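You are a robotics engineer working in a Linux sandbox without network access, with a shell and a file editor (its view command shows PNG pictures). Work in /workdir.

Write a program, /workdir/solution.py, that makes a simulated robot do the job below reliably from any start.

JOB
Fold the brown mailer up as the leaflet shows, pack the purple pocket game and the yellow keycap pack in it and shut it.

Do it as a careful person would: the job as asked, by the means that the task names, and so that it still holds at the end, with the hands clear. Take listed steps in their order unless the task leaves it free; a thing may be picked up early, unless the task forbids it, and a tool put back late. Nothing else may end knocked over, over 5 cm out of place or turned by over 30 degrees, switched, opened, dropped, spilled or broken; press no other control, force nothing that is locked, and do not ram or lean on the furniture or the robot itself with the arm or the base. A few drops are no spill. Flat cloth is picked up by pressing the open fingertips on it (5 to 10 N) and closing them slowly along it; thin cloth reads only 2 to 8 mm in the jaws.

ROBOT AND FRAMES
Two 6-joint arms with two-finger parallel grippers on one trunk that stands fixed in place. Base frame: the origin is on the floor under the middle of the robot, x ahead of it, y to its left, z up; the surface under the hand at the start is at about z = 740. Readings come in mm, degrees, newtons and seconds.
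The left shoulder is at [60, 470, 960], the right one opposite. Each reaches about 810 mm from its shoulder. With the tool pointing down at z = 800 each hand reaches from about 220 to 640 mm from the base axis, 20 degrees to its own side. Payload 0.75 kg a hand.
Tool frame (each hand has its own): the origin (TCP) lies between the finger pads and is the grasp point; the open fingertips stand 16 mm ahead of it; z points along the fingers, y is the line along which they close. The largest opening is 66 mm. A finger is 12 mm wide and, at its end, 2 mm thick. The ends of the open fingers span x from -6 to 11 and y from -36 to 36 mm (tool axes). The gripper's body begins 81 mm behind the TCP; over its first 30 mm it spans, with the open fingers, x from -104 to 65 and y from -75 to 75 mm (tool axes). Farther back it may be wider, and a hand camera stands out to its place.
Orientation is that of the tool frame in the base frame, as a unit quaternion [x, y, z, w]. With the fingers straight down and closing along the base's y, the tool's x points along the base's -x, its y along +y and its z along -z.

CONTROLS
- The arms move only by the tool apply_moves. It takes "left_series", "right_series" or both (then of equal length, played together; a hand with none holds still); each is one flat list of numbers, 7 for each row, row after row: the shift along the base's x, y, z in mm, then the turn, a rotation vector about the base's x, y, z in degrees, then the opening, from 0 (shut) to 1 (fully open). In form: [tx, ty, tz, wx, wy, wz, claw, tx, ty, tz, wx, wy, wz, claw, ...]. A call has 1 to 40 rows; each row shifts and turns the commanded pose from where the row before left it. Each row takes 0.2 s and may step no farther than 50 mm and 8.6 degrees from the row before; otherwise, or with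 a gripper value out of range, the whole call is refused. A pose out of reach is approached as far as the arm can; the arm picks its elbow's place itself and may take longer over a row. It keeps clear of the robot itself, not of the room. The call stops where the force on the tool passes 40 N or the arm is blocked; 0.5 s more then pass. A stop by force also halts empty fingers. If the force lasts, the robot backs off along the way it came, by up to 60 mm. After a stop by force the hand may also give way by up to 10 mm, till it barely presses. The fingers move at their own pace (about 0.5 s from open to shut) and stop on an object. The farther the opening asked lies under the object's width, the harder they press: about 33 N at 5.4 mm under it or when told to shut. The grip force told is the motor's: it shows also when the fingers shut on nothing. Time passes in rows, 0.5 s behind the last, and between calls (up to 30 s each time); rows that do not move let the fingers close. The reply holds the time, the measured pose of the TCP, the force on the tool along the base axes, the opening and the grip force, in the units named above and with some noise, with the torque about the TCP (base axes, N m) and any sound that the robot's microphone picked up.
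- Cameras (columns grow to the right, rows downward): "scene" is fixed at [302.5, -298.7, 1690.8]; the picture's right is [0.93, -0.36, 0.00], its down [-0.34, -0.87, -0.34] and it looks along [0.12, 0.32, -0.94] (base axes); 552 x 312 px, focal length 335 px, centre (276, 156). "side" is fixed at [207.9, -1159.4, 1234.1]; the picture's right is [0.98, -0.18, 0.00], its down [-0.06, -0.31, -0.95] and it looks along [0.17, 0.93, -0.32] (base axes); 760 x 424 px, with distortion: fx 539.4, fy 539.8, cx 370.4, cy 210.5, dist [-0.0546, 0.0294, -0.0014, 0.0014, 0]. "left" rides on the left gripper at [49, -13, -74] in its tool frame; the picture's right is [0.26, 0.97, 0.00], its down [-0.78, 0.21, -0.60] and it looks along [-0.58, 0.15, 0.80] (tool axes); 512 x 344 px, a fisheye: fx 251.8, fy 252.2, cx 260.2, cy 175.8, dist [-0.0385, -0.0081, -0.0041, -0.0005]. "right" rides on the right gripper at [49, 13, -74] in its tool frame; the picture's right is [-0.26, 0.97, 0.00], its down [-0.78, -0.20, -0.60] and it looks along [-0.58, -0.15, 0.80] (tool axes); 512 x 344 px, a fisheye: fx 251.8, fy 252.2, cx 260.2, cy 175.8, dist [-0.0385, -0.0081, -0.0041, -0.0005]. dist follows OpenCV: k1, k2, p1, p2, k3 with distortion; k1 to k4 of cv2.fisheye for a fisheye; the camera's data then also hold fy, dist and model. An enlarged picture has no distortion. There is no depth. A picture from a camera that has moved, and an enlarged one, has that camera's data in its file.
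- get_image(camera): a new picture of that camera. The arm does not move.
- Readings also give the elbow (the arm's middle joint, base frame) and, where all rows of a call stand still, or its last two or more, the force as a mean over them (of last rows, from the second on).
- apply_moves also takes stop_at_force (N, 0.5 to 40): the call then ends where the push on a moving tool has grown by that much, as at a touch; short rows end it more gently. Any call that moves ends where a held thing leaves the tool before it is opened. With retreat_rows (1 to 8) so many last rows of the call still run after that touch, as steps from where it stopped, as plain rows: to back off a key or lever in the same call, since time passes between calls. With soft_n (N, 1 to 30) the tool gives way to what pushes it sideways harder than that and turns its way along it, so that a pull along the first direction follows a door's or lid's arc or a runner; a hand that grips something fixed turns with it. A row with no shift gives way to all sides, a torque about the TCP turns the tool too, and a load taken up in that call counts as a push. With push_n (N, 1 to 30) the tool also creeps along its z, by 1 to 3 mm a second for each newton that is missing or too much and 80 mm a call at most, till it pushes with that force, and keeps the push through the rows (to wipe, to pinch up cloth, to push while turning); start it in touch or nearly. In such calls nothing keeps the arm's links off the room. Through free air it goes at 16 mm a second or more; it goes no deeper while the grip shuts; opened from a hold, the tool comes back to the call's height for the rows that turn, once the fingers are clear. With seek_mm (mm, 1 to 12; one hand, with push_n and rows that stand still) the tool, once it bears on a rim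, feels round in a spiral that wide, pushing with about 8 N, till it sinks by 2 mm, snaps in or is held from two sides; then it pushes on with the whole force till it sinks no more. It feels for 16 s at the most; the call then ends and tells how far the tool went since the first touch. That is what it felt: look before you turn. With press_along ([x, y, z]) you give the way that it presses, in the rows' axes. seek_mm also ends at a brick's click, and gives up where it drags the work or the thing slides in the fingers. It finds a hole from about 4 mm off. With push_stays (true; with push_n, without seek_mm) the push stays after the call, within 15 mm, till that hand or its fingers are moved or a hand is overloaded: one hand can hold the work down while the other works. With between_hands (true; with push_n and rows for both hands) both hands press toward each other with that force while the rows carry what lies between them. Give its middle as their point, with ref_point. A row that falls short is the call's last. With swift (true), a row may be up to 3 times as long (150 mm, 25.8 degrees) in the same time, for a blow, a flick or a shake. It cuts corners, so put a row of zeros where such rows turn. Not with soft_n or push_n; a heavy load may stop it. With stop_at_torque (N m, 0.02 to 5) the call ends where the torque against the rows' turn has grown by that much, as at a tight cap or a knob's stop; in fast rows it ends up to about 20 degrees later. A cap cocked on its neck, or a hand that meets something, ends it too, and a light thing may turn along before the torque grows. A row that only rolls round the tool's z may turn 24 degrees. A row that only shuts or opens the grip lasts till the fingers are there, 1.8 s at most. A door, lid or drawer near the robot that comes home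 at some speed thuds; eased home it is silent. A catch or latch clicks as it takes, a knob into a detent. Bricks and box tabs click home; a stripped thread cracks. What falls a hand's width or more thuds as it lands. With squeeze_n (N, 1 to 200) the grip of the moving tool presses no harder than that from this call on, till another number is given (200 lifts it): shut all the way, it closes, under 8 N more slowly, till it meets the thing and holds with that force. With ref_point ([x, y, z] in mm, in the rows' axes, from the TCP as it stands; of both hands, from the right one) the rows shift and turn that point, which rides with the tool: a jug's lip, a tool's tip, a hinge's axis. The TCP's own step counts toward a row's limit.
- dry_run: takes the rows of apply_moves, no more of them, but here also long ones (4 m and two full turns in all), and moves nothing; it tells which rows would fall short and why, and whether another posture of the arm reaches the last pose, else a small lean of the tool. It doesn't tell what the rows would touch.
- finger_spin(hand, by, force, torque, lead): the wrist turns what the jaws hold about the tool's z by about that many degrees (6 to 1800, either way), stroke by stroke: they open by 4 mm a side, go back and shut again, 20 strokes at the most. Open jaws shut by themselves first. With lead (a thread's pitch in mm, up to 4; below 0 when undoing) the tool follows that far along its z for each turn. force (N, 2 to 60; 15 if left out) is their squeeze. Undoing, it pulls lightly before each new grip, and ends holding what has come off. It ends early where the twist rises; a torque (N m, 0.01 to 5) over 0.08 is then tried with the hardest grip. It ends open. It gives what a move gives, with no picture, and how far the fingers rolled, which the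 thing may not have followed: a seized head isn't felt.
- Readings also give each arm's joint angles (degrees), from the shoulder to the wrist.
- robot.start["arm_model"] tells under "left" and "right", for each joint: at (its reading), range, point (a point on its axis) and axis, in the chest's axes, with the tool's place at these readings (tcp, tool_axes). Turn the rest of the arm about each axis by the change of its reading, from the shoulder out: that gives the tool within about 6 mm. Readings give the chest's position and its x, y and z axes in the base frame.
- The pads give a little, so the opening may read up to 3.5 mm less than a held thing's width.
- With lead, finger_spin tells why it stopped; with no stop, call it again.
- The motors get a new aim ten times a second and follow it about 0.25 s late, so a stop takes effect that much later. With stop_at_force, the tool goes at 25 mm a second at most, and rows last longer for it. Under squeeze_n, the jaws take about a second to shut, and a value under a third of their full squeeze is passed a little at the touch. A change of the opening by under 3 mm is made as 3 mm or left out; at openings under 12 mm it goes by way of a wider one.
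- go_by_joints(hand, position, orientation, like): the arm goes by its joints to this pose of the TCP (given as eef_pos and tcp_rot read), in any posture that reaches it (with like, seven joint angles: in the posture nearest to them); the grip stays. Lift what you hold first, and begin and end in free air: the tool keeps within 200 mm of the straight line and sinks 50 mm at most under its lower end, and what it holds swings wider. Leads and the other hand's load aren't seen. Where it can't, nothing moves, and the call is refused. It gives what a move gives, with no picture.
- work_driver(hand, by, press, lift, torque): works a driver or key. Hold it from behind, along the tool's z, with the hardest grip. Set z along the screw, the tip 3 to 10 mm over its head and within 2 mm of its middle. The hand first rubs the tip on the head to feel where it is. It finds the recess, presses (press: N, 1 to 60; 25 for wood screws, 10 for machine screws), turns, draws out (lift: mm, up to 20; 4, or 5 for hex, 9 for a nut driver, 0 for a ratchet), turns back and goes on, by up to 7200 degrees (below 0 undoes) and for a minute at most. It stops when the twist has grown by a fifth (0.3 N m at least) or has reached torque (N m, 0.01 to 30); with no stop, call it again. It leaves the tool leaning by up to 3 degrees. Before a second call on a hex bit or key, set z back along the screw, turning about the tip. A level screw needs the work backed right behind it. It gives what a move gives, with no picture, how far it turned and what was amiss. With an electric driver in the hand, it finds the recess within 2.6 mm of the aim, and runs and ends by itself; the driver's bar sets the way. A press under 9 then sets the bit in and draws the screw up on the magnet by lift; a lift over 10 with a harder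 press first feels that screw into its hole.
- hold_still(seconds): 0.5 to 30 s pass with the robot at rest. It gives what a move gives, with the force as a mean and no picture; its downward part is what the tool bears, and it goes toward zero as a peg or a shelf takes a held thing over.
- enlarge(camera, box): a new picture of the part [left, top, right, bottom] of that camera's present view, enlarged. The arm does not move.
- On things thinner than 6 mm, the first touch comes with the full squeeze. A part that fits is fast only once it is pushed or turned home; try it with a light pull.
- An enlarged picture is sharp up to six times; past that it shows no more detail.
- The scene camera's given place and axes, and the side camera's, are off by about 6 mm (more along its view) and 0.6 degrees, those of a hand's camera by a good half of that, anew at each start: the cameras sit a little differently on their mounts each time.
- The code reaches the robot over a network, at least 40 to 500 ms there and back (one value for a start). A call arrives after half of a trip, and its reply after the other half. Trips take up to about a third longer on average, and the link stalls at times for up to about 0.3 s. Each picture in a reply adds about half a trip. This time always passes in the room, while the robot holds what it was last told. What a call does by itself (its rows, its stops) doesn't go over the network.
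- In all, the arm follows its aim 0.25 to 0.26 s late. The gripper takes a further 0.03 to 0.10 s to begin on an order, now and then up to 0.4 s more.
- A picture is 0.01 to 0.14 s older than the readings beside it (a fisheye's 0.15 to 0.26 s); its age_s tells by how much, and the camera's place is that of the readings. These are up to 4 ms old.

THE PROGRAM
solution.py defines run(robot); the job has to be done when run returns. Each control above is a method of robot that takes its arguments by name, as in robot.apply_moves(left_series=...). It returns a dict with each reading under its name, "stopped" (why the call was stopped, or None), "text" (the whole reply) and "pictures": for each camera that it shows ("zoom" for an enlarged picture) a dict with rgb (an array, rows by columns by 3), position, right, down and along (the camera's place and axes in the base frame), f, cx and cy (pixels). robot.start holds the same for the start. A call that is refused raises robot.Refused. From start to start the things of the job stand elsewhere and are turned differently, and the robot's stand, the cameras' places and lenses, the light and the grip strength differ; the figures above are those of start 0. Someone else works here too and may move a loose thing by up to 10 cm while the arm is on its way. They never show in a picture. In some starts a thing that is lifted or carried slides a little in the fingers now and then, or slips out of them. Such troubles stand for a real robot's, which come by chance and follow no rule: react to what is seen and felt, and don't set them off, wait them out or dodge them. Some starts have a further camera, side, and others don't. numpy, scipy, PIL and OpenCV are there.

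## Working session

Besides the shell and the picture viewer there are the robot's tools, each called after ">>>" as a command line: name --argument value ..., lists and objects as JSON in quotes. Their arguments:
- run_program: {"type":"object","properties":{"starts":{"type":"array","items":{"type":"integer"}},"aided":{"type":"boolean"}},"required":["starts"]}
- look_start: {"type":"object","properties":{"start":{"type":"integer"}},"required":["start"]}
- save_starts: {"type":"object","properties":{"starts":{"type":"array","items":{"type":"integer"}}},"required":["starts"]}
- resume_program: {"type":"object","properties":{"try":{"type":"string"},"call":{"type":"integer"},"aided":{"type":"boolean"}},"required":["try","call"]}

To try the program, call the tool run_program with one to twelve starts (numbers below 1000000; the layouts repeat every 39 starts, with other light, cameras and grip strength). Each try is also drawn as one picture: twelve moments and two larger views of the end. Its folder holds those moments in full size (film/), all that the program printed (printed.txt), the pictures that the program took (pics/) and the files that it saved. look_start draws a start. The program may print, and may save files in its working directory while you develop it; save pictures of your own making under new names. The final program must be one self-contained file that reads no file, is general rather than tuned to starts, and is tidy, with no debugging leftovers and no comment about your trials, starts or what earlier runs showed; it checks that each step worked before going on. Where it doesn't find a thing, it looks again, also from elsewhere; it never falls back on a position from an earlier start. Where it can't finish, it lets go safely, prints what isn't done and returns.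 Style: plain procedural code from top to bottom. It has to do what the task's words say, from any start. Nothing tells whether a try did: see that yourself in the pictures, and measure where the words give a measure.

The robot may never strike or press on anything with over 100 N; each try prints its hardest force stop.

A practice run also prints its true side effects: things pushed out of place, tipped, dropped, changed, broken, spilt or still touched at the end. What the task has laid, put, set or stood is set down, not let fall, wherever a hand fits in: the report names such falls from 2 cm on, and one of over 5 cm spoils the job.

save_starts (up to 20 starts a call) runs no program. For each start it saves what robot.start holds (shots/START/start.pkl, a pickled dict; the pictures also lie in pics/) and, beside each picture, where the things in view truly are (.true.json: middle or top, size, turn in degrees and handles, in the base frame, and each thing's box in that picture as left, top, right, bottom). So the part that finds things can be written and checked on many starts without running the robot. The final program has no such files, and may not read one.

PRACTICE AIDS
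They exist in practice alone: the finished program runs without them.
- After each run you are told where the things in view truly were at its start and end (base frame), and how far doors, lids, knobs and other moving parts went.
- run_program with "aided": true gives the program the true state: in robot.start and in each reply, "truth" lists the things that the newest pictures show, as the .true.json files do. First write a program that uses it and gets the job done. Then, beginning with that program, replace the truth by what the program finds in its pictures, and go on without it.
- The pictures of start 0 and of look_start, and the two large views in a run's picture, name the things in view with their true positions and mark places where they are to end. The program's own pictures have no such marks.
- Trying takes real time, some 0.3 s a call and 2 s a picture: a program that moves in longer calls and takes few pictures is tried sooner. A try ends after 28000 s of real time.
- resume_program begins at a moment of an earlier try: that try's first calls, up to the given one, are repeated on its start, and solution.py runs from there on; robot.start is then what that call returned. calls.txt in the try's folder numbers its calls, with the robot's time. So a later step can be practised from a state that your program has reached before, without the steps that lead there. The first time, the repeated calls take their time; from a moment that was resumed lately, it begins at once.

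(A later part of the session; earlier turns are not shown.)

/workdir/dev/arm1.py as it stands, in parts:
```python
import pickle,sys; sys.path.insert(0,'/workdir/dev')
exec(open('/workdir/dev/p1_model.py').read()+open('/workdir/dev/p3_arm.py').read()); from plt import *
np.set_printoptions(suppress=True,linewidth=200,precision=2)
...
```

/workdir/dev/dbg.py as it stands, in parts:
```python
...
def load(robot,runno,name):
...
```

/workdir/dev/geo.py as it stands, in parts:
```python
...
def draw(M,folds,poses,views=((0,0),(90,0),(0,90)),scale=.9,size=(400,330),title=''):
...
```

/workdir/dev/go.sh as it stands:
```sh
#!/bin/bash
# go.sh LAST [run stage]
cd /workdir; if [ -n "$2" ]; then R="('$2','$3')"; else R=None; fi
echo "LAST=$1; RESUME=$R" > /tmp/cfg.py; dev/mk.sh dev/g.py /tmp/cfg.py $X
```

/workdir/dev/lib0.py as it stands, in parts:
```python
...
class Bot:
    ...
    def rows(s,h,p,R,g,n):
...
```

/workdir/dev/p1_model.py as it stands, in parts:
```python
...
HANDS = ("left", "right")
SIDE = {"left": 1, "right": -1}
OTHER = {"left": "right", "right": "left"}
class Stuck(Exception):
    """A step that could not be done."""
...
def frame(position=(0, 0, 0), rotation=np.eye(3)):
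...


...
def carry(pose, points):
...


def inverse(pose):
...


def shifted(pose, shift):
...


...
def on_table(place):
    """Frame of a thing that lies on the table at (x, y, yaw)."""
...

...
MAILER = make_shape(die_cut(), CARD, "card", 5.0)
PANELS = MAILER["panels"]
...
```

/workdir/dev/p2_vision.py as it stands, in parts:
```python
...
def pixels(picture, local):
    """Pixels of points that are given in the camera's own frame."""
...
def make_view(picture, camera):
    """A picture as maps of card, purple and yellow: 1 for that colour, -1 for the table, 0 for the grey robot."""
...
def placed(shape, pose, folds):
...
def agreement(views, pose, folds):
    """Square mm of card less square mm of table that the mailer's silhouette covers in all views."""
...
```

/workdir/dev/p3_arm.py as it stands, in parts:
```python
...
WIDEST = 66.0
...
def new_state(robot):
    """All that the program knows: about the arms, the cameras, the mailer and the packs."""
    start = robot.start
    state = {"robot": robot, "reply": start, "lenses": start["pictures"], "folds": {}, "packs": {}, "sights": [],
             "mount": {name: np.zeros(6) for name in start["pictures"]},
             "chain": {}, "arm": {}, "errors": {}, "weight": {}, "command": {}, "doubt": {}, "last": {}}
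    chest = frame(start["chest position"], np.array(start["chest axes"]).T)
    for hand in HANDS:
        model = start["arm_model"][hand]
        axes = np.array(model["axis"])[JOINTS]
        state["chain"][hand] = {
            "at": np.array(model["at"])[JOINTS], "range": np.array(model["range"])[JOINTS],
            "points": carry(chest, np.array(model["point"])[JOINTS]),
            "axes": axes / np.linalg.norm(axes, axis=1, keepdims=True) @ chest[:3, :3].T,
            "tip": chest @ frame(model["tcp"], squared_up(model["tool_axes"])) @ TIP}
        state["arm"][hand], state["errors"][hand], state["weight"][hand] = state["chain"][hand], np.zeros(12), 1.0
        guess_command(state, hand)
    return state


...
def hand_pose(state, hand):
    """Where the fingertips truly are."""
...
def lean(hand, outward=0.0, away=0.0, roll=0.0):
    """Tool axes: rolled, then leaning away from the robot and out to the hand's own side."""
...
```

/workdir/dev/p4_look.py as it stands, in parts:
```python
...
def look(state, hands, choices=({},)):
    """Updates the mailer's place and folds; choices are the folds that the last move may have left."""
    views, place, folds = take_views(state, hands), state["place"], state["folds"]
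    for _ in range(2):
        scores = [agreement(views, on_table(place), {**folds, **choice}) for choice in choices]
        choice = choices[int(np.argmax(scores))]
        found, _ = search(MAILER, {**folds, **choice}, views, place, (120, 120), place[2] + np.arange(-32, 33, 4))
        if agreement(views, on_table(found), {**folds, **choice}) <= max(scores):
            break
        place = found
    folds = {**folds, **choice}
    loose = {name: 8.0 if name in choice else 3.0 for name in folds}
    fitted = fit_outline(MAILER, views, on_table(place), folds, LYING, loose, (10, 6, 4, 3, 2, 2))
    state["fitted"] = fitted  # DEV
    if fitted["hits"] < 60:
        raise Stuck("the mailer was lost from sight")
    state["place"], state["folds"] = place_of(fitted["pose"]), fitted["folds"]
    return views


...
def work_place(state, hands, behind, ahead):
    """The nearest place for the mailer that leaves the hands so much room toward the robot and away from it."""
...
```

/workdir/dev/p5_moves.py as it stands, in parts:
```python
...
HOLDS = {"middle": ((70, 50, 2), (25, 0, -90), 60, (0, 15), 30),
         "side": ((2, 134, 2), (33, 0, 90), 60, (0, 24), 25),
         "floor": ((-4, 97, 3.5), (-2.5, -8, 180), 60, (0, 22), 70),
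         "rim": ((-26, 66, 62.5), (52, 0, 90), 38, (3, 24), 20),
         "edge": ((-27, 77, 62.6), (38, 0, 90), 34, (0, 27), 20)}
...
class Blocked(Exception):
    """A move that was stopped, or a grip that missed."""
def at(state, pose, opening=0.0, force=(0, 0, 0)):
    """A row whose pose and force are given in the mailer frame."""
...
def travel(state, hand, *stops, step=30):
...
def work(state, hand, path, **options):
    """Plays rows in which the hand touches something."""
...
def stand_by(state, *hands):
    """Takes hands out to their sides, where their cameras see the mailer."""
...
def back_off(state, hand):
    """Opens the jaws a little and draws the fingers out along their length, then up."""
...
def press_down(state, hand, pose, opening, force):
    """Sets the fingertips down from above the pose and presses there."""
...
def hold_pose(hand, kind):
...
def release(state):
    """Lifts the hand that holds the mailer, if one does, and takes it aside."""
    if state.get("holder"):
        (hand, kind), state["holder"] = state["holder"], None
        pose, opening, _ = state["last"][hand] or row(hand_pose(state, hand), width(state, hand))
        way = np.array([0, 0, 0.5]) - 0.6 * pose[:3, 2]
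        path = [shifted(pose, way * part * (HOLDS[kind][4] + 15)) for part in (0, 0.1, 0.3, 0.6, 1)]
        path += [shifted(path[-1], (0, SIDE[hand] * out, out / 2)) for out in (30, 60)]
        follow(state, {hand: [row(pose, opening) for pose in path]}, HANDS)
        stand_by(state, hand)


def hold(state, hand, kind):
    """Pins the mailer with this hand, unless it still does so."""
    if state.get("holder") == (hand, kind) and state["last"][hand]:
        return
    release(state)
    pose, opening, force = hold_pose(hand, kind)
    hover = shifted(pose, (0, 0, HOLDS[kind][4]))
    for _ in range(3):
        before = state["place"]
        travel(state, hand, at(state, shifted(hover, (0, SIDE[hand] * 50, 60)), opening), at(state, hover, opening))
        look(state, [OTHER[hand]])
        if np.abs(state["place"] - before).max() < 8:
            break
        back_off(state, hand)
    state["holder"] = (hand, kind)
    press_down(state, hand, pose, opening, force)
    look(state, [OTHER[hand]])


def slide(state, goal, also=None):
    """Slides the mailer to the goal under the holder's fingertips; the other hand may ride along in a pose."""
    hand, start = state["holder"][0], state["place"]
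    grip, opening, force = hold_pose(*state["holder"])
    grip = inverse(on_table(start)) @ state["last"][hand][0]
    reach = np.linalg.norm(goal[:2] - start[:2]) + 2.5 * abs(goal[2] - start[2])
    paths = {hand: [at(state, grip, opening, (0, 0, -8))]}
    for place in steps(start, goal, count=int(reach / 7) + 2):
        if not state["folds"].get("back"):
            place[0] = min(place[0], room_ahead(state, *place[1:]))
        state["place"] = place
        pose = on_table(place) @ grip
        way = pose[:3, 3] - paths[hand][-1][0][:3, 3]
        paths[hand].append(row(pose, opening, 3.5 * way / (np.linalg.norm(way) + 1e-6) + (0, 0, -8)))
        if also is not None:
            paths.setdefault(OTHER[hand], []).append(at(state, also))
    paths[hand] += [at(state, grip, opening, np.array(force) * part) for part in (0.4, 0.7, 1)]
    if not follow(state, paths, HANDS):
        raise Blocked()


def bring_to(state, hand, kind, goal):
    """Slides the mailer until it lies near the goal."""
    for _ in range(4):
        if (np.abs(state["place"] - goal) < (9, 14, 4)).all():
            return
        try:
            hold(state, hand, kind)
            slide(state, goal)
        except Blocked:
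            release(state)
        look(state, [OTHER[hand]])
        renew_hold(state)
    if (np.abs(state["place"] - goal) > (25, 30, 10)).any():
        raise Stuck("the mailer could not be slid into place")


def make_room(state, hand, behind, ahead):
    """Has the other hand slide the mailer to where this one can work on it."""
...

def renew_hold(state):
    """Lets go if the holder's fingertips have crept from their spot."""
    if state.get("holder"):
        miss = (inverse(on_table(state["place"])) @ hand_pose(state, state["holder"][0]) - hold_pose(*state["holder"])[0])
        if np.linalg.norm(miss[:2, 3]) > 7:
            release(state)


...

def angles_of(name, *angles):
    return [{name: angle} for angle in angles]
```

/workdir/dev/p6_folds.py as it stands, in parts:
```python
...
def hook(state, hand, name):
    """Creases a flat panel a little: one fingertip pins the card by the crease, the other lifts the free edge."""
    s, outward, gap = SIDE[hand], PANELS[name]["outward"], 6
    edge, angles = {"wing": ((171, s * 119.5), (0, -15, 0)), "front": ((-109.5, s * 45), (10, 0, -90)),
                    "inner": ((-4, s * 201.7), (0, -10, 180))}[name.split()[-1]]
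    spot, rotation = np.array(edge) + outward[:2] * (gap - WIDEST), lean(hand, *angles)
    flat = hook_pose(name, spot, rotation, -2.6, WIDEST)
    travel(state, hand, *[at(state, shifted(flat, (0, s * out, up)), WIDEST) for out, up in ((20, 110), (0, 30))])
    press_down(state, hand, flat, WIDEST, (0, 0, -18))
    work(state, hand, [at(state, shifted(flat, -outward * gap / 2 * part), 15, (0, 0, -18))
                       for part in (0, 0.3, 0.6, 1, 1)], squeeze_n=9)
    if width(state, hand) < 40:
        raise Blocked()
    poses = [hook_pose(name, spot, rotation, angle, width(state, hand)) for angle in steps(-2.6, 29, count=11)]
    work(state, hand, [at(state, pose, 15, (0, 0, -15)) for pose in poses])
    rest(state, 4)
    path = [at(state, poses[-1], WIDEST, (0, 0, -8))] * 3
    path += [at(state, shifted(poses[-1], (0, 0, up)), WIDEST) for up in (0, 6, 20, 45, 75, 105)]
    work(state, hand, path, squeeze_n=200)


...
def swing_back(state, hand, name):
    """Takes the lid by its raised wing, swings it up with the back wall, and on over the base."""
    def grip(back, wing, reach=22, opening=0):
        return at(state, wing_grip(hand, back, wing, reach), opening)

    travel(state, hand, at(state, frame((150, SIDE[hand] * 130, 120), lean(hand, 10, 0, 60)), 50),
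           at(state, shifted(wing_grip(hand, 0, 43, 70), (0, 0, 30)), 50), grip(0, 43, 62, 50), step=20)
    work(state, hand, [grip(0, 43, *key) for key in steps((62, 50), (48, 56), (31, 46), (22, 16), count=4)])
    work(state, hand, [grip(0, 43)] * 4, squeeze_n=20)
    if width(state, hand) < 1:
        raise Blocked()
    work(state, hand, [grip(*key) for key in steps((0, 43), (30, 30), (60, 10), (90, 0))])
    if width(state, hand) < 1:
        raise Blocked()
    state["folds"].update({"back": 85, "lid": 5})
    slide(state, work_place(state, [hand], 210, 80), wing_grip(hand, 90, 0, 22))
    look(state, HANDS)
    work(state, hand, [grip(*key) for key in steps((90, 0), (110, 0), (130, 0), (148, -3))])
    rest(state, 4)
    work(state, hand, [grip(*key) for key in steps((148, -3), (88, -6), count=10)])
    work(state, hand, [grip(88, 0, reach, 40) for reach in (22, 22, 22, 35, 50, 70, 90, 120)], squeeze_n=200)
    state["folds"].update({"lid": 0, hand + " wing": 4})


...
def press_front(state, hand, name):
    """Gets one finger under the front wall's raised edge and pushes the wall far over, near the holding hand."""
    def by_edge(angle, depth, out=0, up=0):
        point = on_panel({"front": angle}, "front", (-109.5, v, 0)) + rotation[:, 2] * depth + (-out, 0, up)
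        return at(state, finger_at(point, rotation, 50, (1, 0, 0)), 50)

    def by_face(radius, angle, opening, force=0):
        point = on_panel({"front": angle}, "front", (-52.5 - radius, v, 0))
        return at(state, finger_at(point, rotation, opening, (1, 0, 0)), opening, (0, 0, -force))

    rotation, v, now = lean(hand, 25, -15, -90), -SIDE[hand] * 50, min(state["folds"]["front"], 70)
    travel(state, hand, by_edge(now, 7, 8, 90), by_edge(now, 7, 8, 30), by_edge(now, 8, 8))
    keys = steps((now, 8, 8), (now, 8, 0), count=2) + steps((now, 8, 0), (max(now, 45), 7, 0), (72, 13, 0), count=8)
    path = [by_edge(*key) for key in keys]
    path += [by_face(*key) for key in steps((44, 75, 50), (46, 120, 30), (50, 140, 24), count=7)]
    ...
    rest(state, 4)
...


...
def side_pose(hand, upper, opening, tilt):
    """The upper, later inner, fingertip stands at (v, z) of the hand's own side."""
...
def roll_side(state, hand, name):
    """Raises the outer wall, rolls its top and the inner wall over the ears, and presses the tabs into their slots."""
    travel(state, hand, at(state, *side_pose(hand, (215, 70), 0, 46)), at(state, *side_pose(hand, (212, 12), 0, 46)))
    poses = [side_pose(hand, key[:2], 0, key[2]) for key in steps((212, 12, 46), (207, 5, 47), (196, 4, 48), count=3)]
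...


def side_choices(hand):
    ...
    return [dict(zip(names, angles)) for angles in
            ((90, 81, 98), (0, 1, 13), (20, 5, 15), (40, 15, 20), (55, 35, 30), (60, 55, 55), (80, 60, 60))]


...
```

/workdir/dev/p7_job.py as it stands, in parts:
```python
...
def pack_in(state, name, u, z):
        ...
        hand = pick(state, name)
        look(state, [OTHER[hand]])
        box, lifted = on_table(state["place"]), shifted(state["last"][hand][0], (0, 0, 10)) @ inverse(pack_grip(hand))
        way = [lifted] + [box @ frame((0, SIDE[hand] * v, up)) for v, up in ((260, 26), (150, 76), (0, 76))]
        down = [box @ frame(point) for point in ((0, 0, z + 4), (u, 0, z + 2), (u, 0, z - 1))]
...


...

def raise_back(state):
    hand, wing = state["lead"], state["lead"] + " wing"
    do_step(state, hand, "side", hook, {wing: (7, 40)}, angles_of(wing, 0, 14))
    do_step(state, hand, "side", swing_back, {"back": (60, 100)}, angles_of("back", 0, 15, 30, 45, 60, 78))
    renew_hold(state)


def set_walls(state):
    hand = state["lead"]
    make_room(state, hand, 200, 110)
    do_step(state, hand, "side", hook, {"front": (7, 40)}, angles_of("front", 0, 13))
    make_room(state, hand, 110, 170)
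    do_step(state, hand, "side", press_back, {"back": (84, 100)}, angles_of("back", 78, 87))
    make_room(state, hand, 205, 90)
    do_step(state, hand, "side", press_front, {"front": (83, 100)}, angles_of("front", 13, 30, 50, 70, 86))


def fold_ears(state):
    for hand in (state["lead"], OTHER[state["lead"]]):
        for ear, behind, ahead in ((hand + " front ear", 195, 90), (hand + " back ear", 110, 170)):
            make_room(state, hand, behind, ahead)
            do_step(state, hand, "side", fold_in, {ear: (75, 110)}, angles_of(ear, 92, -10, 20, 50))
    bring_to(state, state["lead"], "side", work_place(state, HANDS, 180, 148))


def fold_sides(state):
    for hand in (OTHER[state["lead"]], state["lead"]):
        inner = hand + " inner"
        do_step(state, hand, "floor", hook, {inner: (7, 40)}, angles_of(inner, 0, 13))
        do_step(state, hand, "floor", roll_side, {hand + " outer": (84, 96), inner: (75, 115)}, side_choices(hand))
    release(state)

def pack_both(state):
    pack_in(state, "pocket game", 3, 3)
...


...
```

>>> resume_program --try "067_start20" --call 104 --aided true

```text
start 20: the program ran to its end; ended at 376 s after 70 calls; force stops 0; side effects: mailer left side is still touched; picture: runs/068_start20/film.png
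truly, at the start (base frame, mm): brown mailer middle [316.0, -14.0, 741.0], turned -88.0 degrees; purple pocket game middle [437.0, 232.0, 748.0], turned 35.0 degrees; brown mailer inside top [320.0, -14.0, 743.0], turned -88.0 degrees; yellow keycap pack middle [402.0, -379.0, 748.0], turned -41.0 degrees; brown mailer left outer wall middle [313.0, 98.0, 741.0], turned to -0.0 degrees (shut 90.0, open 0.0); brown mailer left wall top middle [312.0, 130.0, 741.0], turned to 0.0 degrees (shut 90.0, open 0.0); brown mailer left inner wall middle [311.0, 161.0, 741.0], turned to 0.0 degrees (shut 90.0, open 0.0); brown mailer left back ear middle [392.0, 91.0, 741.0], turned to 0.0 degrees (shut 90.0, open 0.0); brown mailer right inner wall middle [321.0, -189.0, 741.0], turned to 0.0 degrees (shut 90.0, open 0.0); brown mailer left front ear middle [233.0, 86.0, 741.0], turned to -0.0 degrees (shut 90.0, open 0.0); brown mailer right wall top middle [320.0, -158.0, 741.0], turned to 0.0 degrees (shut 90.0, open 0.0); brown mailer right back ear middle [399.0, -115.0, 741.0], turned to 0.0 degrees (shut 90.0, open 0.0); brown mailer back wall middle [397.0, -12.0, 741.0], turned to -0.0 degrees (shut 90.0, open 0.0); brown mailer left lid wing middle [474.0, 83.0, 741.0], turned to 0.0 degrees (shut 90.0, open 0.0); brown mailer right outer wall middle [319.0, -126.0, 741.0], turned to -0.0 degrees (shut 90.0, open 0.0); brown mailer right lid wing middle [480.0, -102.0, 741.0], turned to 0.0 degrees (shut 90.0, open 0.0)
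truly, at the end (base frame, mm): brown mailer middle [383.0, 4.0, 742.0], turned -87.0 degrees; purple pocket game middle [424.0, 422.0, 748.0], turned -90.0 degrees; brown mailer inside top [387.0, 5.0, 743.0], turned -87.0 degrees; yellow keycap pack middle [382.0, -427.0, 748.0], turned 90.0 degrees; brown mailer left wall top middle [376.0, 148.0, 742.0], turned to 4.3 degrees (shut 90.0, open 0.0); brown mailer left outer wall middle [378.0, 116.0, 741.0], turned to -0.2 degrees (shut 90.0, open 0.0); brown mailer left inner wall middle [375.0, 179.0, 744.0], turned to -0.4 degrees (shut 90.0, open 0.0); brown mailer left front ear middle [319.0, 104.0, 768.0], turned to -12.7 degrees (shut 90.0, open 0.0); brown mailer left back ear middle [439.0, 109.0, 768.0], turned to -14.5 degrees (shut 90.0, open 0.0); brown mailer left lid wing middle [442.0, 100.0, 849.0], turned to 1.3 degrees (shut 90.0, open 0.0); brown mailer front wall middle [329.0, 2.0, 770.0], turned to 87.1 degrees (shut 90.0, open 0.0); brown mailer back wall middle [439.0, 7.0, 770.0], turned to 83.7 degrees (shut 90.0, open 0.0); brown mailer lid middle [447.0, 7.0, 849.0], turned to 0.1 degrees (shut 90.0, open 0.0); brown mailer right inner wall middle [391.0, -170.0, 742.0], turned to 0.0 degrees (shut 90.0, open 0.0); brown mailer right lid wing middle [449.0, -85.0, 850.0], turned to 7.3 degrees (shut 90.0, open 0.0); brown mailer right front ear middle [329.0, -100.0, 768.0], turned to -12.7 degrees (shut 90.0, open 0.0)
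truly, parts that move: brown mailer left outer wall turns from 90 (shut) to 0 (open) degrees: -0 at the start, -1.2 to 2.4 on the way, -0.2 at the end; brown mailer left wall top turns from 90 (shut) to 0 (open) degrees: 0 at the start, -0.1 to 14.8 on the way, 4.3 at the end; brown mailer left inner wall turns from 90 (shut) to 0 (open) degrees: 0 at the start, -0.5 to 11.2 on the way, -0.4 at the end; brown mailer left back ear turns from 90 (shut) to 0 (open) degrees: 0 at the start, -34.8 to 1.4 on the way, -14.5 at the end; brown mailer right inner wall turns from 90 (shut) to 0 (open) degrees: 0 at the start, 0 to 0 on the way, 0 at the end; brown mailer left front ear turns from 90 (shut) to 0 (open) degrees: -0 at the start, -29.9 to 1.4 on the way, -12.7 at the end; brown mailer right wall top turns from 90 (shut) to 0 (open) degrees: 0 at the start, -0.1 to 0 on the way, -0 at the end; brown mailer right back ear turns from 90 (shut) to 0 (open) degrees: 0 at the start, -34.8 to 0.3 on the way, -12.1 at the end
  L9 [372  -6   0] h570 d[0.2 1.  0.2] t0 
  L10 [373  -7   0] h562 d[0.9 1.2 0.1] t0 
hook r front @113
  L11 [371 -32   2] h587 d[0.2 2.1 0.5] t0 FR 10/11
slide l [371.   0.   0.]
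  L12 [387  10   1] h577 d[0.7 1.2 0.5] t0 
  L13 [383   6   2] h562 d[0.2 0.8 0.3] t0 
  L14 [384   6   2] h571 d[0.5 1.7 0.3] t0 lt 0/4
slide l [371.   0.   0.]
  L15 [371  -7   3] h568 d[-0.2  1.5  0.7] t0 lt 0/4
press_back r back @142
  L16 [371  -6   3] h496 d[0.4 1.4 0.7] t0 lt 0/4 BA 89/87
slide l [383.   0.   0.]
  L17 [385   8   2] h515 d[ 0.8  1.3 -0.1] t0 lt 0/4
  L18 [382   6   2] h513 d[-0.1  1.9  0.4] t0 lt 0/4
  L19 [382   5   2] h513 d[0.4 1.5 0.4] t0 lt 0/4
press_front r front @165
  L20 [384   6   3] h547 d[ 0.9  2.4 -0.3] t0 lt 0/4 FR 86/87
CK 3 174 t 375.8
```

```bash
cd /workdir/dev; python3 tr.py 068 104 132 F lt
```

```text
105 L[-23 153 49][ 37 152 49] w60 f[-4 2 3] r[ -69 -246 173][ -5 -262 168] w66 f[1 1 0] [372  -7   0] t0  
106 L[-21 135 28][ 39 134 28] w60 f[ 3 -1 -2] r[ -69 -246 173][ -5 -262 168] w66 f[1 0 0] [372  -7   0] t0  
110 L[-29 135 3][ 31 136 3] w60 f[ 2 -4 18] r[ -69 -245 173][ -5 -261 168] w66 f[1 0 0] [372  -8   0] t0 lt:1  
114 l[-28 136 3][ 32 136 3] w60 f[ 2 -5 19] R[-115 -46 29][-49 -47 32] w66 f[-2 -4 0] [372  -8   0] t0 lt:1  
115 l[-28 136 3][ 32 136 3] w60 f[ 2 -6 17] R[-116 -46 1][-50 -46 3] w66 f[ 3 9 16] [372  -8   0] t0 lt:1  
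116 l[-29 135 3][ 31 136 3] w60 f[ 3 -4 20] R[-109 -46 1][-54 -45 3] w55 f[ 3 6 15] [372  -8   0] t0 lt:1  
117 l[-28 136 3][ 32 137 3] w60 f[ 2 -3 18] R[-100 -47 29][-51 -46 3] w55 f[ -8 -10 18] [372  -8   0] t0 F:30 lt:1  
118 l[-28 136 3][ 32 137 3] w60 f[ 2 -3 18] r[-100 -47 28][-52 -46 2] w55 f[-7 -9 16] [372  -8   0] t0 F:30 lt:1  
119 l[-29 131 3][ 31 130 3] w60 f[ 0 -6 15] R[-109 -40 128][-51 -39 96] w66 f[ 3 10 -8] [372  -5   1] t28 F:12 lt:14  
120 l[-30 159 3][ 30 158 3] w60 f[-2 -8 18] R[ -72 -217 173][ -9 -235 169] w66 f[-1 -1 0] [371 -34   1] t0 F:11  
124 L[-29 159 3][ 30 159 3] w60 f[ 1 5 24] r[ -87 -260 174][ -24 -277 170] w66 f[-1 -2 0] [386   9   1] t0 F:11 lt:0  
128 L[-28 230 73][ 31 226 73] w60 f[-3 0 -1] r[ -89 -254 174][ -25 -273 170] w66 f[-1 -1 0] [383   5   2] t0 lt:2  
129 L[ -6 262 172][-71 248 176] w66 f[0 0 0] r[ -88 -254 174][ -25 -272 170] w66 f[-1 0 0] [383   5   2] t0 lt:2  
130 L[-23 155 49][ 37 154 49] w60 f[-4 4 2] r[ -88 -254 174][ -25 -272 170] w66 f[0 0 0] [383   5   2] t0 F:11 lt:2  
131 L[-23 139 30][ 37 138 29] w60 f[ 0 1 -1] r[ -88 -254 174][ -25 -272 170] w66 f[ 0 -1 1] [383   5   2] t0 F:11 lt:2  
```

```bash
cd /workdir/dev; export OMP_NUM_THREADS=1; cat > t2.py <<'E'
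exec(open('/workdir/dev/geo.py').read())
o=pickle.load(open('/workdir/runs/068_start20/out.pkl','rb')); T=o['trace']
ims=[]
for n,F in((118,{'back':77,'front':30,'right wing':7}),(119,{'back':77,'front':12,'right wing':7})):
    H=T[n][2]; print(T[n][3]); ims.append(draw(on_table(T[n][4]),F,{h:(H[h][0],H[h][1]) for h in H},views=((90,0),(0,0),(0,90))))
cv2.imwrite('m.png',np.vstack(ims))
E
python3 t2.py
```

```text
[372  -8 741] 0.0 t0 F:30 B:76 lfe:1 lbe:-1 lt:1 li:0 lw:1 rfe:0 rbe:-1
[372  -5 807] 1.0 t28 F:12 lfe:1 lbe:-1 lo:2 lt:14 li:11 lw:1 rfe:0 rbe:-1
```

View /workdir/dev/m.png

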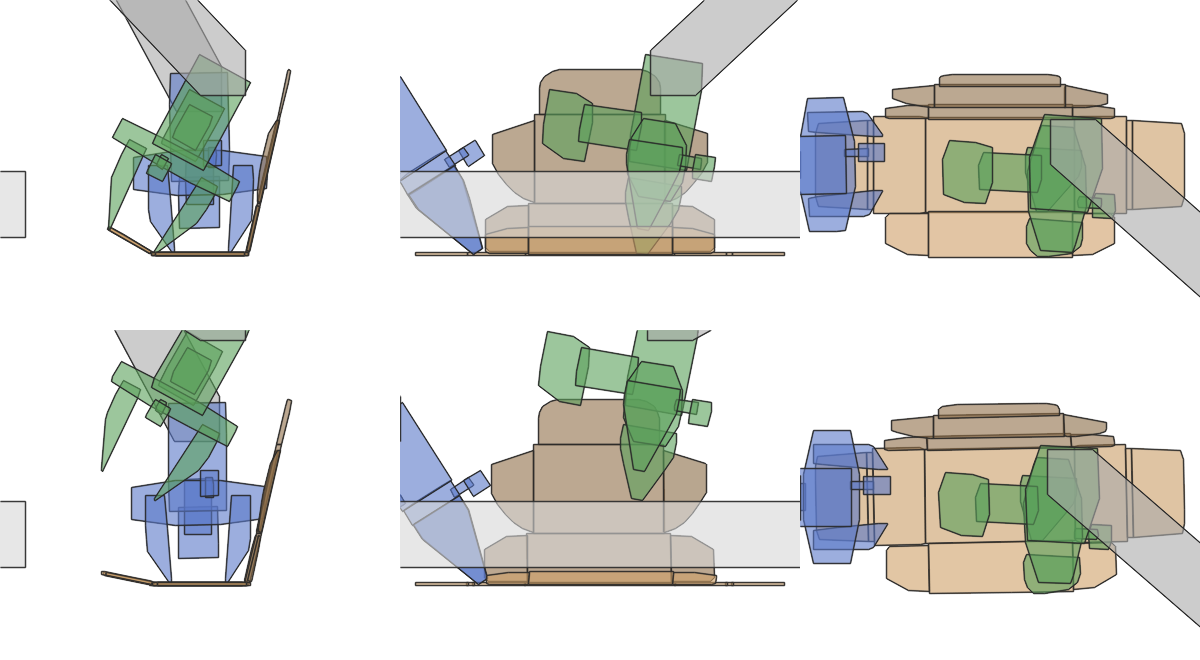

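```bash
cd /workdir/dev; export OMP_NUM_THREADS=1; cat > lk.py <<'E'
import pickle,sys,glob
for _f in sorted(glob.glob('/workdir/dev/p[0-9]_*.py')): exec(open(_f).read())
np.set_printoptions(suppress=True,linewidth=200,precision=1)
def getrun(r): return pickle.load(open(glob.glob('/workdir/runs/%s*'%r)[0]+'/out.pkl','rb'))
def getlook(o,n):
    L=o['look%s'%n]; L['v']=[{**make_view(v['picture'],v['camera']),**v} for v in L['views']]; return L
def overlay(view,place,folds,w=500,half=150,draw=True):
    im=view['picture']['rgb'].copy(); pic=view['picture']
    c=carry(inverse(view['camera']),carry(on_table(place),(20,0,50))); p=pixels(pic,c); r=min(half*pic['f']/np.linalg.norm(c)*1.3,im.shape[1]/2); k=w/2/r
    A=np.array([[k,0,w/2-k*p[0]],[0,k,w*.4-k*p[1]]]); im=cv2.warpAffine(im,A,(w,int(w*.8)),flags=cv2.INTER_CUBIC)
    if draw:
      for name,f in placed(MAILER,on_table(place),folds).items():
        q=pixels(pic,carry(inverse(view['camera'])@f,PANELS[name]['rim'][::2]))@A[:,:2].T+A[:,2]
        for x,y in q: cv2.circle(im,(int(np.clip(x,-9,9999)),int(np.clip(y,-9,9999))),1,(255,0,0),-1)
    return im[:,:,::-1]
if __name__=='__main__' and sys.argv[0].endswith('lk.py'):
    o=getrun(sys.argv[1]); rows=[]
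    for n in sys.argv[2].split(','):
        L=getlook(o,n)
        for c in L['choices']: print(c,[round(agreement([v],on_table(L['place']),{**L['folds'],**c})-agreement([v],on_table(L['place']),{**L['folds'],**L['choices'][0]})) for v in L['v']])
        rows.append(np.hstack([overlay(v,L['place'],L['folds'],400,draw=len(sys.argv)<4) for v in L['v']][-3:]))
    cv2.imwrite('m.png',np.vstack(rows))
E
python3 lk.py 067 20,21 n
```

```text
{'front': 13} [0, 0, 0]
{'front': 30} [1664, 713, 369]
{'front': 50} [5001, 2231, 854]
{'front': 70} [8742, 3911, 2903]
{'front': 86} [10884, 5159, 4249]
{'right front ear': 92} [0, 0, 0]
{'right front ear': -10} [-136, -211, -222]
{'right front ear': 20} [0, 1, 0]
{'right front ear': 50} [0, 0, 0]
```

View /workdir/dev/m.png

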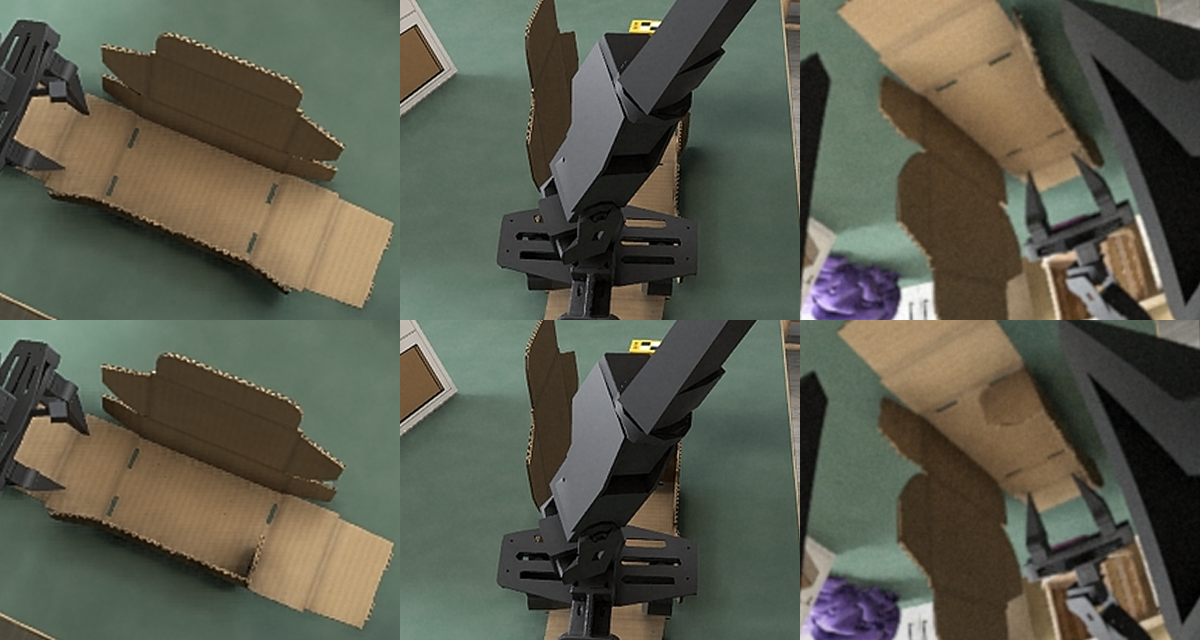

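```bash
cd /workdir/dev; cat > ed.py <<'E'
def sub(f,a,b):
    s=open(f).read(); assert s.count(a)==1,(f,a,s.count(a)); open(f,'w').write(s.replace(a,b))
def between_(f,a,b,new):
    s=open(f).read(); i=s.index(a); j=s.index(b,i+1) if b else len(s); open(f,'w').write(s[:i]+new+s[j:])
E
python3 - <<'E'
from ed import *
sub('p4_look.py','''        choice = choices[int(np.argmax(scores))]
''','''        choice = choices[int(np.argmax(np.array(scores) - 40 * (np.arange(len(scores)) > 0)))]
''')
sub('p4_look.py','choices are the folds that the last move may have left.','choices are the folds that a move may have left, the likeliest first.')
between_('p5_moves.py','def hold(state','def slide','''def holding(state, hand, kind):
    """Whether this hand's fingertips still press on their spot."""
    miss = inverse(on_table(state["place"])) @ hand_pose(state, hand) - hold_pose(hand, kind)[0]
    return state["holder"] == (hand, kind) and state["last"][hand] and np.linalg.norm(miss[:2, 3]) < 7


def hold(state, hand, kind):
    """Pins the mailer with this hand, unless it still does so."""
    pose, opening, force = hold_pose(hand, kind)
    hover = shifted(pose, (0, 0, HOLDS[kind][4]))
    for _ in range(4):
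        if holding(state, hand, kind):
            return
        release(state)
        before = state["place"]
        travel(state, hand, at(state, shifted(hover, (0, SIDE[hand] * 50, 60)), opening), at(state, hover, opening))
        state["holder"] = (hand, kind)
        look(state, [OTHER[hand]])
        if np.abs(state["place"] - before).max() < 8:
            press_down(state, hand, pose, opening, force)
            look(state, [OTHER[hand]])
    if not holding(state, hand, kind):
        raise Blocked()


''')
sub('p5_moves.py','''    grip, opening, force = hold_pose(*state["holder"])
    grip = inverse(on_table(start)) @ state["last"][hand][0]
''','''    grip, opening, force = hold_pose(*state["holder"])
    grip[:2, 3] = (inverse(on_table(start)) @ hand_pose(state, hand))[:2, 3]
''')
sub('p5_moves.py','3.5 * way','2.8 * way')
sub('p5_moves.py','(9, 14, 4)','(8, 20, 4.5)')
sub('p5_moves.py','''        look(state, [OTHER[hand]])
        renew_hold(state)
''','''        look(state, [OTHER[hand]])
''')
between_('p5_moves.py','def renew_hold','def angles_of','''def folded(state, wanted):
    return all(low <= state["folds"].get(name, 0) <= high for name, (low, high) in wanted.items())


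def do_step(state, hand, kind, action, wanted, choices):
    """Acts with one hand while the other holds, and looks, until the creases are within their wanted ranges."""
    name = next(iter(wanted))
    for _ in range(4):
        if folded(state, wanted):
            return
        try:
            hold(state, OTHER[hand], kind)
            action(state, hand, name)
        except Blocked:
            back_off(state, hand)
        stand_by(state, hand)
        look(state, [hand], choices)
    if not folded(state, wanted):
        raise Stuck("the " + name + " panel would not fold")


''')
sub('p5_moves.py','if state.get("holder"):','if state["holder"]:')
sub('p3_arm.py','"sights": [],\n             "mount"','"sights": [],\n             "holder": None, "mount"')
sub('p6_folds.py','''    path += [at(state, shifted(poses[-1], (0, 0, up)), WIDEST) for up in (0, 6, 20, 45, 75, 105)]
    work(state, hand, path, squeeze_n=200)
''','''    path += [at(state, shifted(poses[-1], (0, 0, up) - outward * inward), WIDEST)
             for up, inward in ((0, 0), (2, 3), (5, 6), (10, 9), (20, 9), (45, 0), (75, -10), (105, -10))]
    work(state, hand, path, squeeze_n=200)


def lift_edge(state, hand, kind, name):
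    """Sees to it that a finger fits under the panel's free edge."""
    do_step(state, hand, kind, hook, {name: (7, 110)}, angles_of(name, 0, 13))
''')
sub('p6_folds.py','''    travel(state, hand, at(state, frame((150''','''    lift_edge(state, hand, "side", hand + " wing")
    travel(state, hand, at(state, frame((150''')
sub('p6_folds.py','[hand], 210, 80','[hand], 218, 80')
sub('p6_folds.py','''    rotation, v, now = lean(hand, 25''','''    lift_edge(state, hand, "side", name)
    rotation, v, now = lean(hand, 25''')
sub('p6_folds.py','''    travel(state, hand, at(state, *side_pose(hand, (215''','''    lift_edge(state, hand, "floor", hand + " inner")
    travel(state, hand, at(state, *side_pose(hand, (215''')
between_('p7_job.py','def raise_back','def pack_both','''def raise_back(state):
    choices = angles_of("back", 78, 15, 30, 45, 60) + [{"back": 0, state["lead"] + " wing": wing} for wing in (0, 14)]
    do_step(state, state["lead"], "side", swing_back, {"back": (60, 100)}, choices)


def set_walls(state):
    hand = state["lead"]
    make_room(state, hand, 205, 110)
    lift_edge(state, hand, "side", "front")
    make_room(state, hand, 110, 170)
    do_step(state, hand, "side", press_back, {"back": (84, 100)}, angles_of("back", 87, 78))
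    make_room(state, hand, 205, 90)
    do_step(state, hand, "side", press_front, {"front": (83, 100)}, angles_of("front", 86, 0, 13, 30, 50, 70))


def fold_ears(state):
    for hand in (state["lead"], OTHER[state["lead"]]):
        for ear, behind, ahead in ((hand + " front ear", 195, 90), (hand + " back ear", 110, 170)):
            make_room(state, hand, behind, ahead)
            do_step(state, hand, "side", fold_in, {ear: (70, 115)}, angles_of(ear, 92, -10, 10))
    bring_to(state, state["lead"], "side", work_place(state, HANDS, 180, 148))


def fold_sides(state):
    for hand in (OTHER[state["lead"]], state["lead"]):
        do_step(state, hand, "floor", roll_side, {hand + " outer": (84, 96), hand + " inner": (75, 115)}, side_choices(hand))
    release(state)


''')
sub('p6_folds.py','((90, 81, 98), (0, 1, 13),','((90, 81, 98), (0, 0, 0), (0, 1, 13),')
E
./go.sh 8 067 2
```

```text
(no output)
```

>>> resume_program --try "067_start20" --call 104 --aided true

```text
start 20: the program ran to its end; ended at 745 s after 201 calls; force stops 3, the hardest at 52 N; side effects: mailer is still touched; picture: runs/069_start20/film.png
truly, at the start (base frame, mm): brown mailer middle [316.0, -14.0, 741.0], turned -88.0 degrees; purple pocket game middle [437.0, 232.0, 748.0], turned 35.0 degrees; brown mailer inside top [320.0, -14.0, 743.0], turned -88.0 degrees; yellow keycap pack middle [402.0, -379.0, 748.0], turned -41.0 degrees; brown mailer left outer wall middle [313.0, 98.0, 741.0], turned to -0.0 degrees (shut 90.0, open 0.0); brown mailer left wall top middle [312.0, 130.0, 741.0], turned to 0.0 degrees (shut 90.0, open 0.0); brown mailer left inner wall middle [311.0, 161.0, 741.0], turned to 0.0 degrees (shut 90.0, open 0.0); brown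 mailer left back ear middle [392.0, 91.0, 741.0], turned to 0.0 degrees (shut 90.0, open 0.0); brown mailer right inner wall middle [321.0, -189.0, 741.0], turned to 0.0 degrees (shut 90.0, open 0.0); brown mailer left front ear middle [233.0, 86.0, 741.0], turned to -0.0 degrees (shut 90.0, open 0.0); brown mailer right wall top middle [320.0, -158.0, 741.0], turned to 0.0 degrees (shut 90.0, open 0.0); brown mailer right back ear middle [399.0, -115.0, 741.0], turned to 0.0 degrees (shut 90.0, open 0.0); brown mailer back wall middle [397.0, -12.0, 741.0], turned to -0.0 degrees (shut 90.0, open 0.0); brown mailer left lid wing middle [474.0, 83.0, 741.0], turned to 0.0 degrees (shut 90.0, open 0.0); brown mailer right outer wall middle [319.0, -126.0, 741.0], turned to -0.0 degrees (shut 90.0, open 0.0); brown mailer right lid wing middle [480.0, -102.0, 741.0], turned to 0.0 degrees (shut 90.0, open 0.0)
truly, at the end (base frame, mm): brown mailer middle [384.0, 3.0, 741.0], turned -90.0 degrees; purple pocket game middle [424.0, 422.0, 748.0], turned -90.0 degrees; brown mailer inside top [388.0, 3.0, 743.0], turned -90.0 degrees; yellow keycap pack middle [382.0, -427.0, 748.0], turned 90.0 degrees; brown mailer left outer wall middle [384.0, 86.0, 770.0], turned to 89.6 degrees (shut 90.0, open 0.0); brown mailer left inner wall middle [384.0, 79.0, 772.0], turned to 98.4 degrees (shut 90.0, open 0.0); brown mailer left front ear middle [354.0, 83.0, 769.0], turned to 89.5 degrees (shut 90.0, open 0.0); brown mailer left back ear middle [413.0, 83.0, 768.0], turned to 89.5 degrees (shut 90.0, open 0.0); brown mailer left wall top middle [384.0, 83.0, 799.0], turned to 80.8 degrees (shut 90.0, open 0.0); brown mailer left lid wing middle [435.0, 96.0, 850.0],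 turned to 0.9 degrees (shut 90.0, open 0.0); brown mailer front wall middle [331.0, 3.0, 770.0], turned to 89.4 degrees (shut 90.0, open 0.0); brown mailer back wall middle [436.0, 3.0, 770.0], turned to 90.4 degrees (shut 90.0, open 0.0); brown mailer lid middle [436.0, 3.0, 849.0], turned to -0.3 degrees (shut 90.0, open 0.0); brown mailer right front ear middle [354.0, -76.0, 769.0], turned to 93.7 degrees (shut 90.0, open 0.0); brown mailer right back ear middle [413.0, -78.0, 768.0], turned to 87.3 degrees (shut 90.0, open 0.0); brown mailer right inner wall middle [384.0, -91.0, 806.0], turned to 48.7 degrees (shut 90.0, open 0.0)
truly, parts that move: brown mailer left outer wall turns from 90 (shut) to 0 (open) degrees: -0 at the start, -0.8 to 90.6 on the way, 89.6 at the end; brown mailer left wall top turns from 90 (shut) to 0 (open) degrees: 0 at the start, 0 to 81.3 on the way, 80.8 at the end; brown mailer left inner wall turns from 90 (shut) to 0 (open) degrees: 0 at the start, 0 to 109.9 on the way, 98.4 at the end; brown mailer left back ear turns from 90 (shut) to 0 (open) degrees: 0 at the start, -35.1 to 160.9 on the way, 89.5 at the end; brown mailer right inner wall turns from 90 (shut) to 0 (open) degrees: 0 at the start, 0 to 85.9 on the way, 48.7 at the end; brown mailer left front ear turns from 90 (shut) to 0 (open) degrees: -0 at the start, -28.4 to 161.6 on the way, 89.5 at the end; brown mailer right wall top turns from 90 (shut) to 0 (open) degrees: 0 at the start, -0.3 to 83.2 on the way, 63.8 at the end; brown mailer right back ear turns from 90 (shut) to 0 (open) degrees: 0 at the start, -35.1 to 160.8 on the way, 87.3 at the end
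7   0] h571 d[0.7 1.4 0.1] t0 
hook r front @113
  L11 [364 -16  -2] h567 d[ 0.4  1.8 -0.1] t0 FR 10/12
  L12 [364 -16  -2] h572 d[ 0.1  1.3 -0.1] t0 
  L13 [364 -16  -2] h564 d[ 0.3  1.2 -0.1] t0 
press_back r back @134
  L14 [364 -15  -2] h519 d[ 0.4  1.6 -0.1] t0 BA 88/88
slide l [383.   0.   0.]
  L15 [386   3  -1] h562 d[-0.1  2.   0.5] t0 
press_front r front @146
  L16 [386   3  -1] h636 d[1.  2.4 0.5] t0 lbe -18/-14 lfe -7/-11 FR 84/86
CK 3 155 t 341.0
fold_in r right front ear @155
  L17 [386   3   0] h658 d[0.8 2.2 0.6] t0 lbe -18/-14 lfe -7/-11 rfe 92/93
fold_in r right back ear @163
  L18 [384   3  -1] h651 d[0.4 1.7 0.2] t0 lbe -18/-14 lfe -7/-11 rbe 92/93
  L19 [384   2  -1] h580 d[0.5 1.6 0.3] t0 
  L20 [384   2  -1] h565 d[0.3 1.4 0.3] t0 
fold_in l left front ear @182
  L21 [385   2  -1] h579 d[ 1.2  0.9 -0. ] t0 lfe 91/94
fold_in l left back ear @190
  L22 [385   1  -1] h614 d[ 0.9  1.4 -0.1] t0 lbe 92/93
CK 4 198 t 462.5
  L23 [385   1  -1] h572 d[ 0.8  0.7 -0. ] t0 rw 2/6
  L24 [385   1  -1] h603 d[ 0.8  0.6 -0.1] t0 rw 1/6
roll_side l left outer @209
hook l left inner @209
  L25 [384   0  -2] h606 d[0.1 1.1 0.3] t0 rw 0/6 FR 88/84
   HEARD 224 click, click
  L26 [385  -1  -2] h524 d[0.9 1.4 0.2] t0 rw 0/6 li 98/98 lo 90/89
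  L27 [385   0  -2] h652 d[0.9 2.  0.1] t0 lo 94/89
  L28 [385   0  -2] h609 d[0.8 1.7 0.2] t0 lo 95/89
roll_side r right outer @239
hook r right inner @239
  L29 [385   1  -1] h603 d[ 1.   2.  -0.3] t0 lo 96/89
  L30 [385   2  -1] h587 d[1.4 1.9 0.1] t0 lo 97/89 rbe 92/88 ri 30/49
roll_side r right outer @260
   STOP 264 stopped in row 3 (right hand): the force on the tool passed its limit at 52 N (the reading
  L31 [385   1  -1] h572 d[ 1.4  1.9 -0.2] t0 lo 98/89 ri 55/48
  L32 [385   2  -1] h619 d[0.8 2.9 0.1] t0 lo 98/89
  L33 [385   2  -1] h572 d[1.  2.6 0. ] t0 lo 98/89 ri 56/48
roll_side r right outer @279
   STOP 282 stopped in row 13 (right hand): the force on the tool passed its limit at 40 N (the readin
  L34 [386   3   0] h538 d[1.7 2.4 0.7] t0 lo 98/89 rbe 92/89 ri 30/48
  L35 [385   4   0] h592 d[ 1.2  3.1 -0.3] t0 lo 97/89 rbe 92/89
  L36 [385   4   0] h550 d[ 1.1  3.2 -0.2] t0 lo 99/89 rbe 92/89 ri 30/48
roll_side r right outer @297
   STOP 300 stopped in row 15 (right hand): the force on the tool passed its limit at 40 N (the readin
  L37 [385   6   0] h556 d[1.4 2.9 0.3] t0 lo 99/89 LI -3/0 rbe 92/87 ri 30/48
 + name + " panel would not fold")
<run_path>.Stuck: the right outer panel would not fold
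```

```bash
cd /workdir; head -n -22 runs/069*/printed.txt
```

```text
  L9 [372  -6   0] h566 d[0.2 1.  0.2] t0 
  L10 [373  -7   0] h571 d[0.7 1.4 0.1] t0 
hook r front @113
  L11 [364 -16  -2] h567 d[ 0.4  1.8 -0.1] t0 FR 10/12
  L12 [364 -16  -2] h572 d[ 0.1  1.3 -0.1] t0 
  L13 [364 -16  -2] h564 d[ 0.3  1.2 -0.1] t0 
press_back r back @134
  L14 [364 -15  -2] h519 d[ 0.4  1.6 -0.1] t0 BA 88/88
slide l [383.   0.   0.]
  L15 [386   3  -1] h562 d[-0.1  2.   0.5] t0 
press_front r front @146
  L16 [386   3  -1] h636 d[1.  2.4 0.5] t0 lbe -18/-14 lfe -7/-11 FR 84/86
CK 3 155 t 341.0
fold_in r right front ear @155
  L17 [386   3   0] h658 d[0.8 2.2 0.6] t0 lbe -18/-14 lfe -7/-11 rfe 92/93
fold_in r right back ear @163
  L18 [384   3  -1] h651 d[0.4 1.7 0.2] t0 lbe -18/-14 lfe -7/-11 rbe 92/93
  L19 [384   2  -1] h580 d[0.5 1.6 0.3] t0 
  L20 [384   2  -1] h565 d[0.3 1.4 0.3] t0 
fold_in l left front ear @182
  L21 [385   2  -1] h579 d[ 1.2  0.9 -0. ] t0 lfe 91/94
fold_in l left back ear @190
  L22 [385   1  -1] h614 d[ 0.9  1.4 -0.1] t0 lbe 92/93
CK 4 198 t 462.5
  L23 [385   1  -1] h572 d[ 0.8  0.7 -0. ] t0 rw 2/6
  L24 [385   1  -1] h603 d[ 0.8  0.6 -0.1] t0 rw 1/6
roll_side l left outer @209
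hook l left inner @209
  L25 [384   0  -2] h606 d[0.1 1.1 0.3] t0 rw 0/6 FR 88/84
   HEARD 224 click, click
  L26 [385  -1  -2] h524 d[0.9 1.4 0.2] t0 rw 0/6 li 98/98 lo 90/89
```

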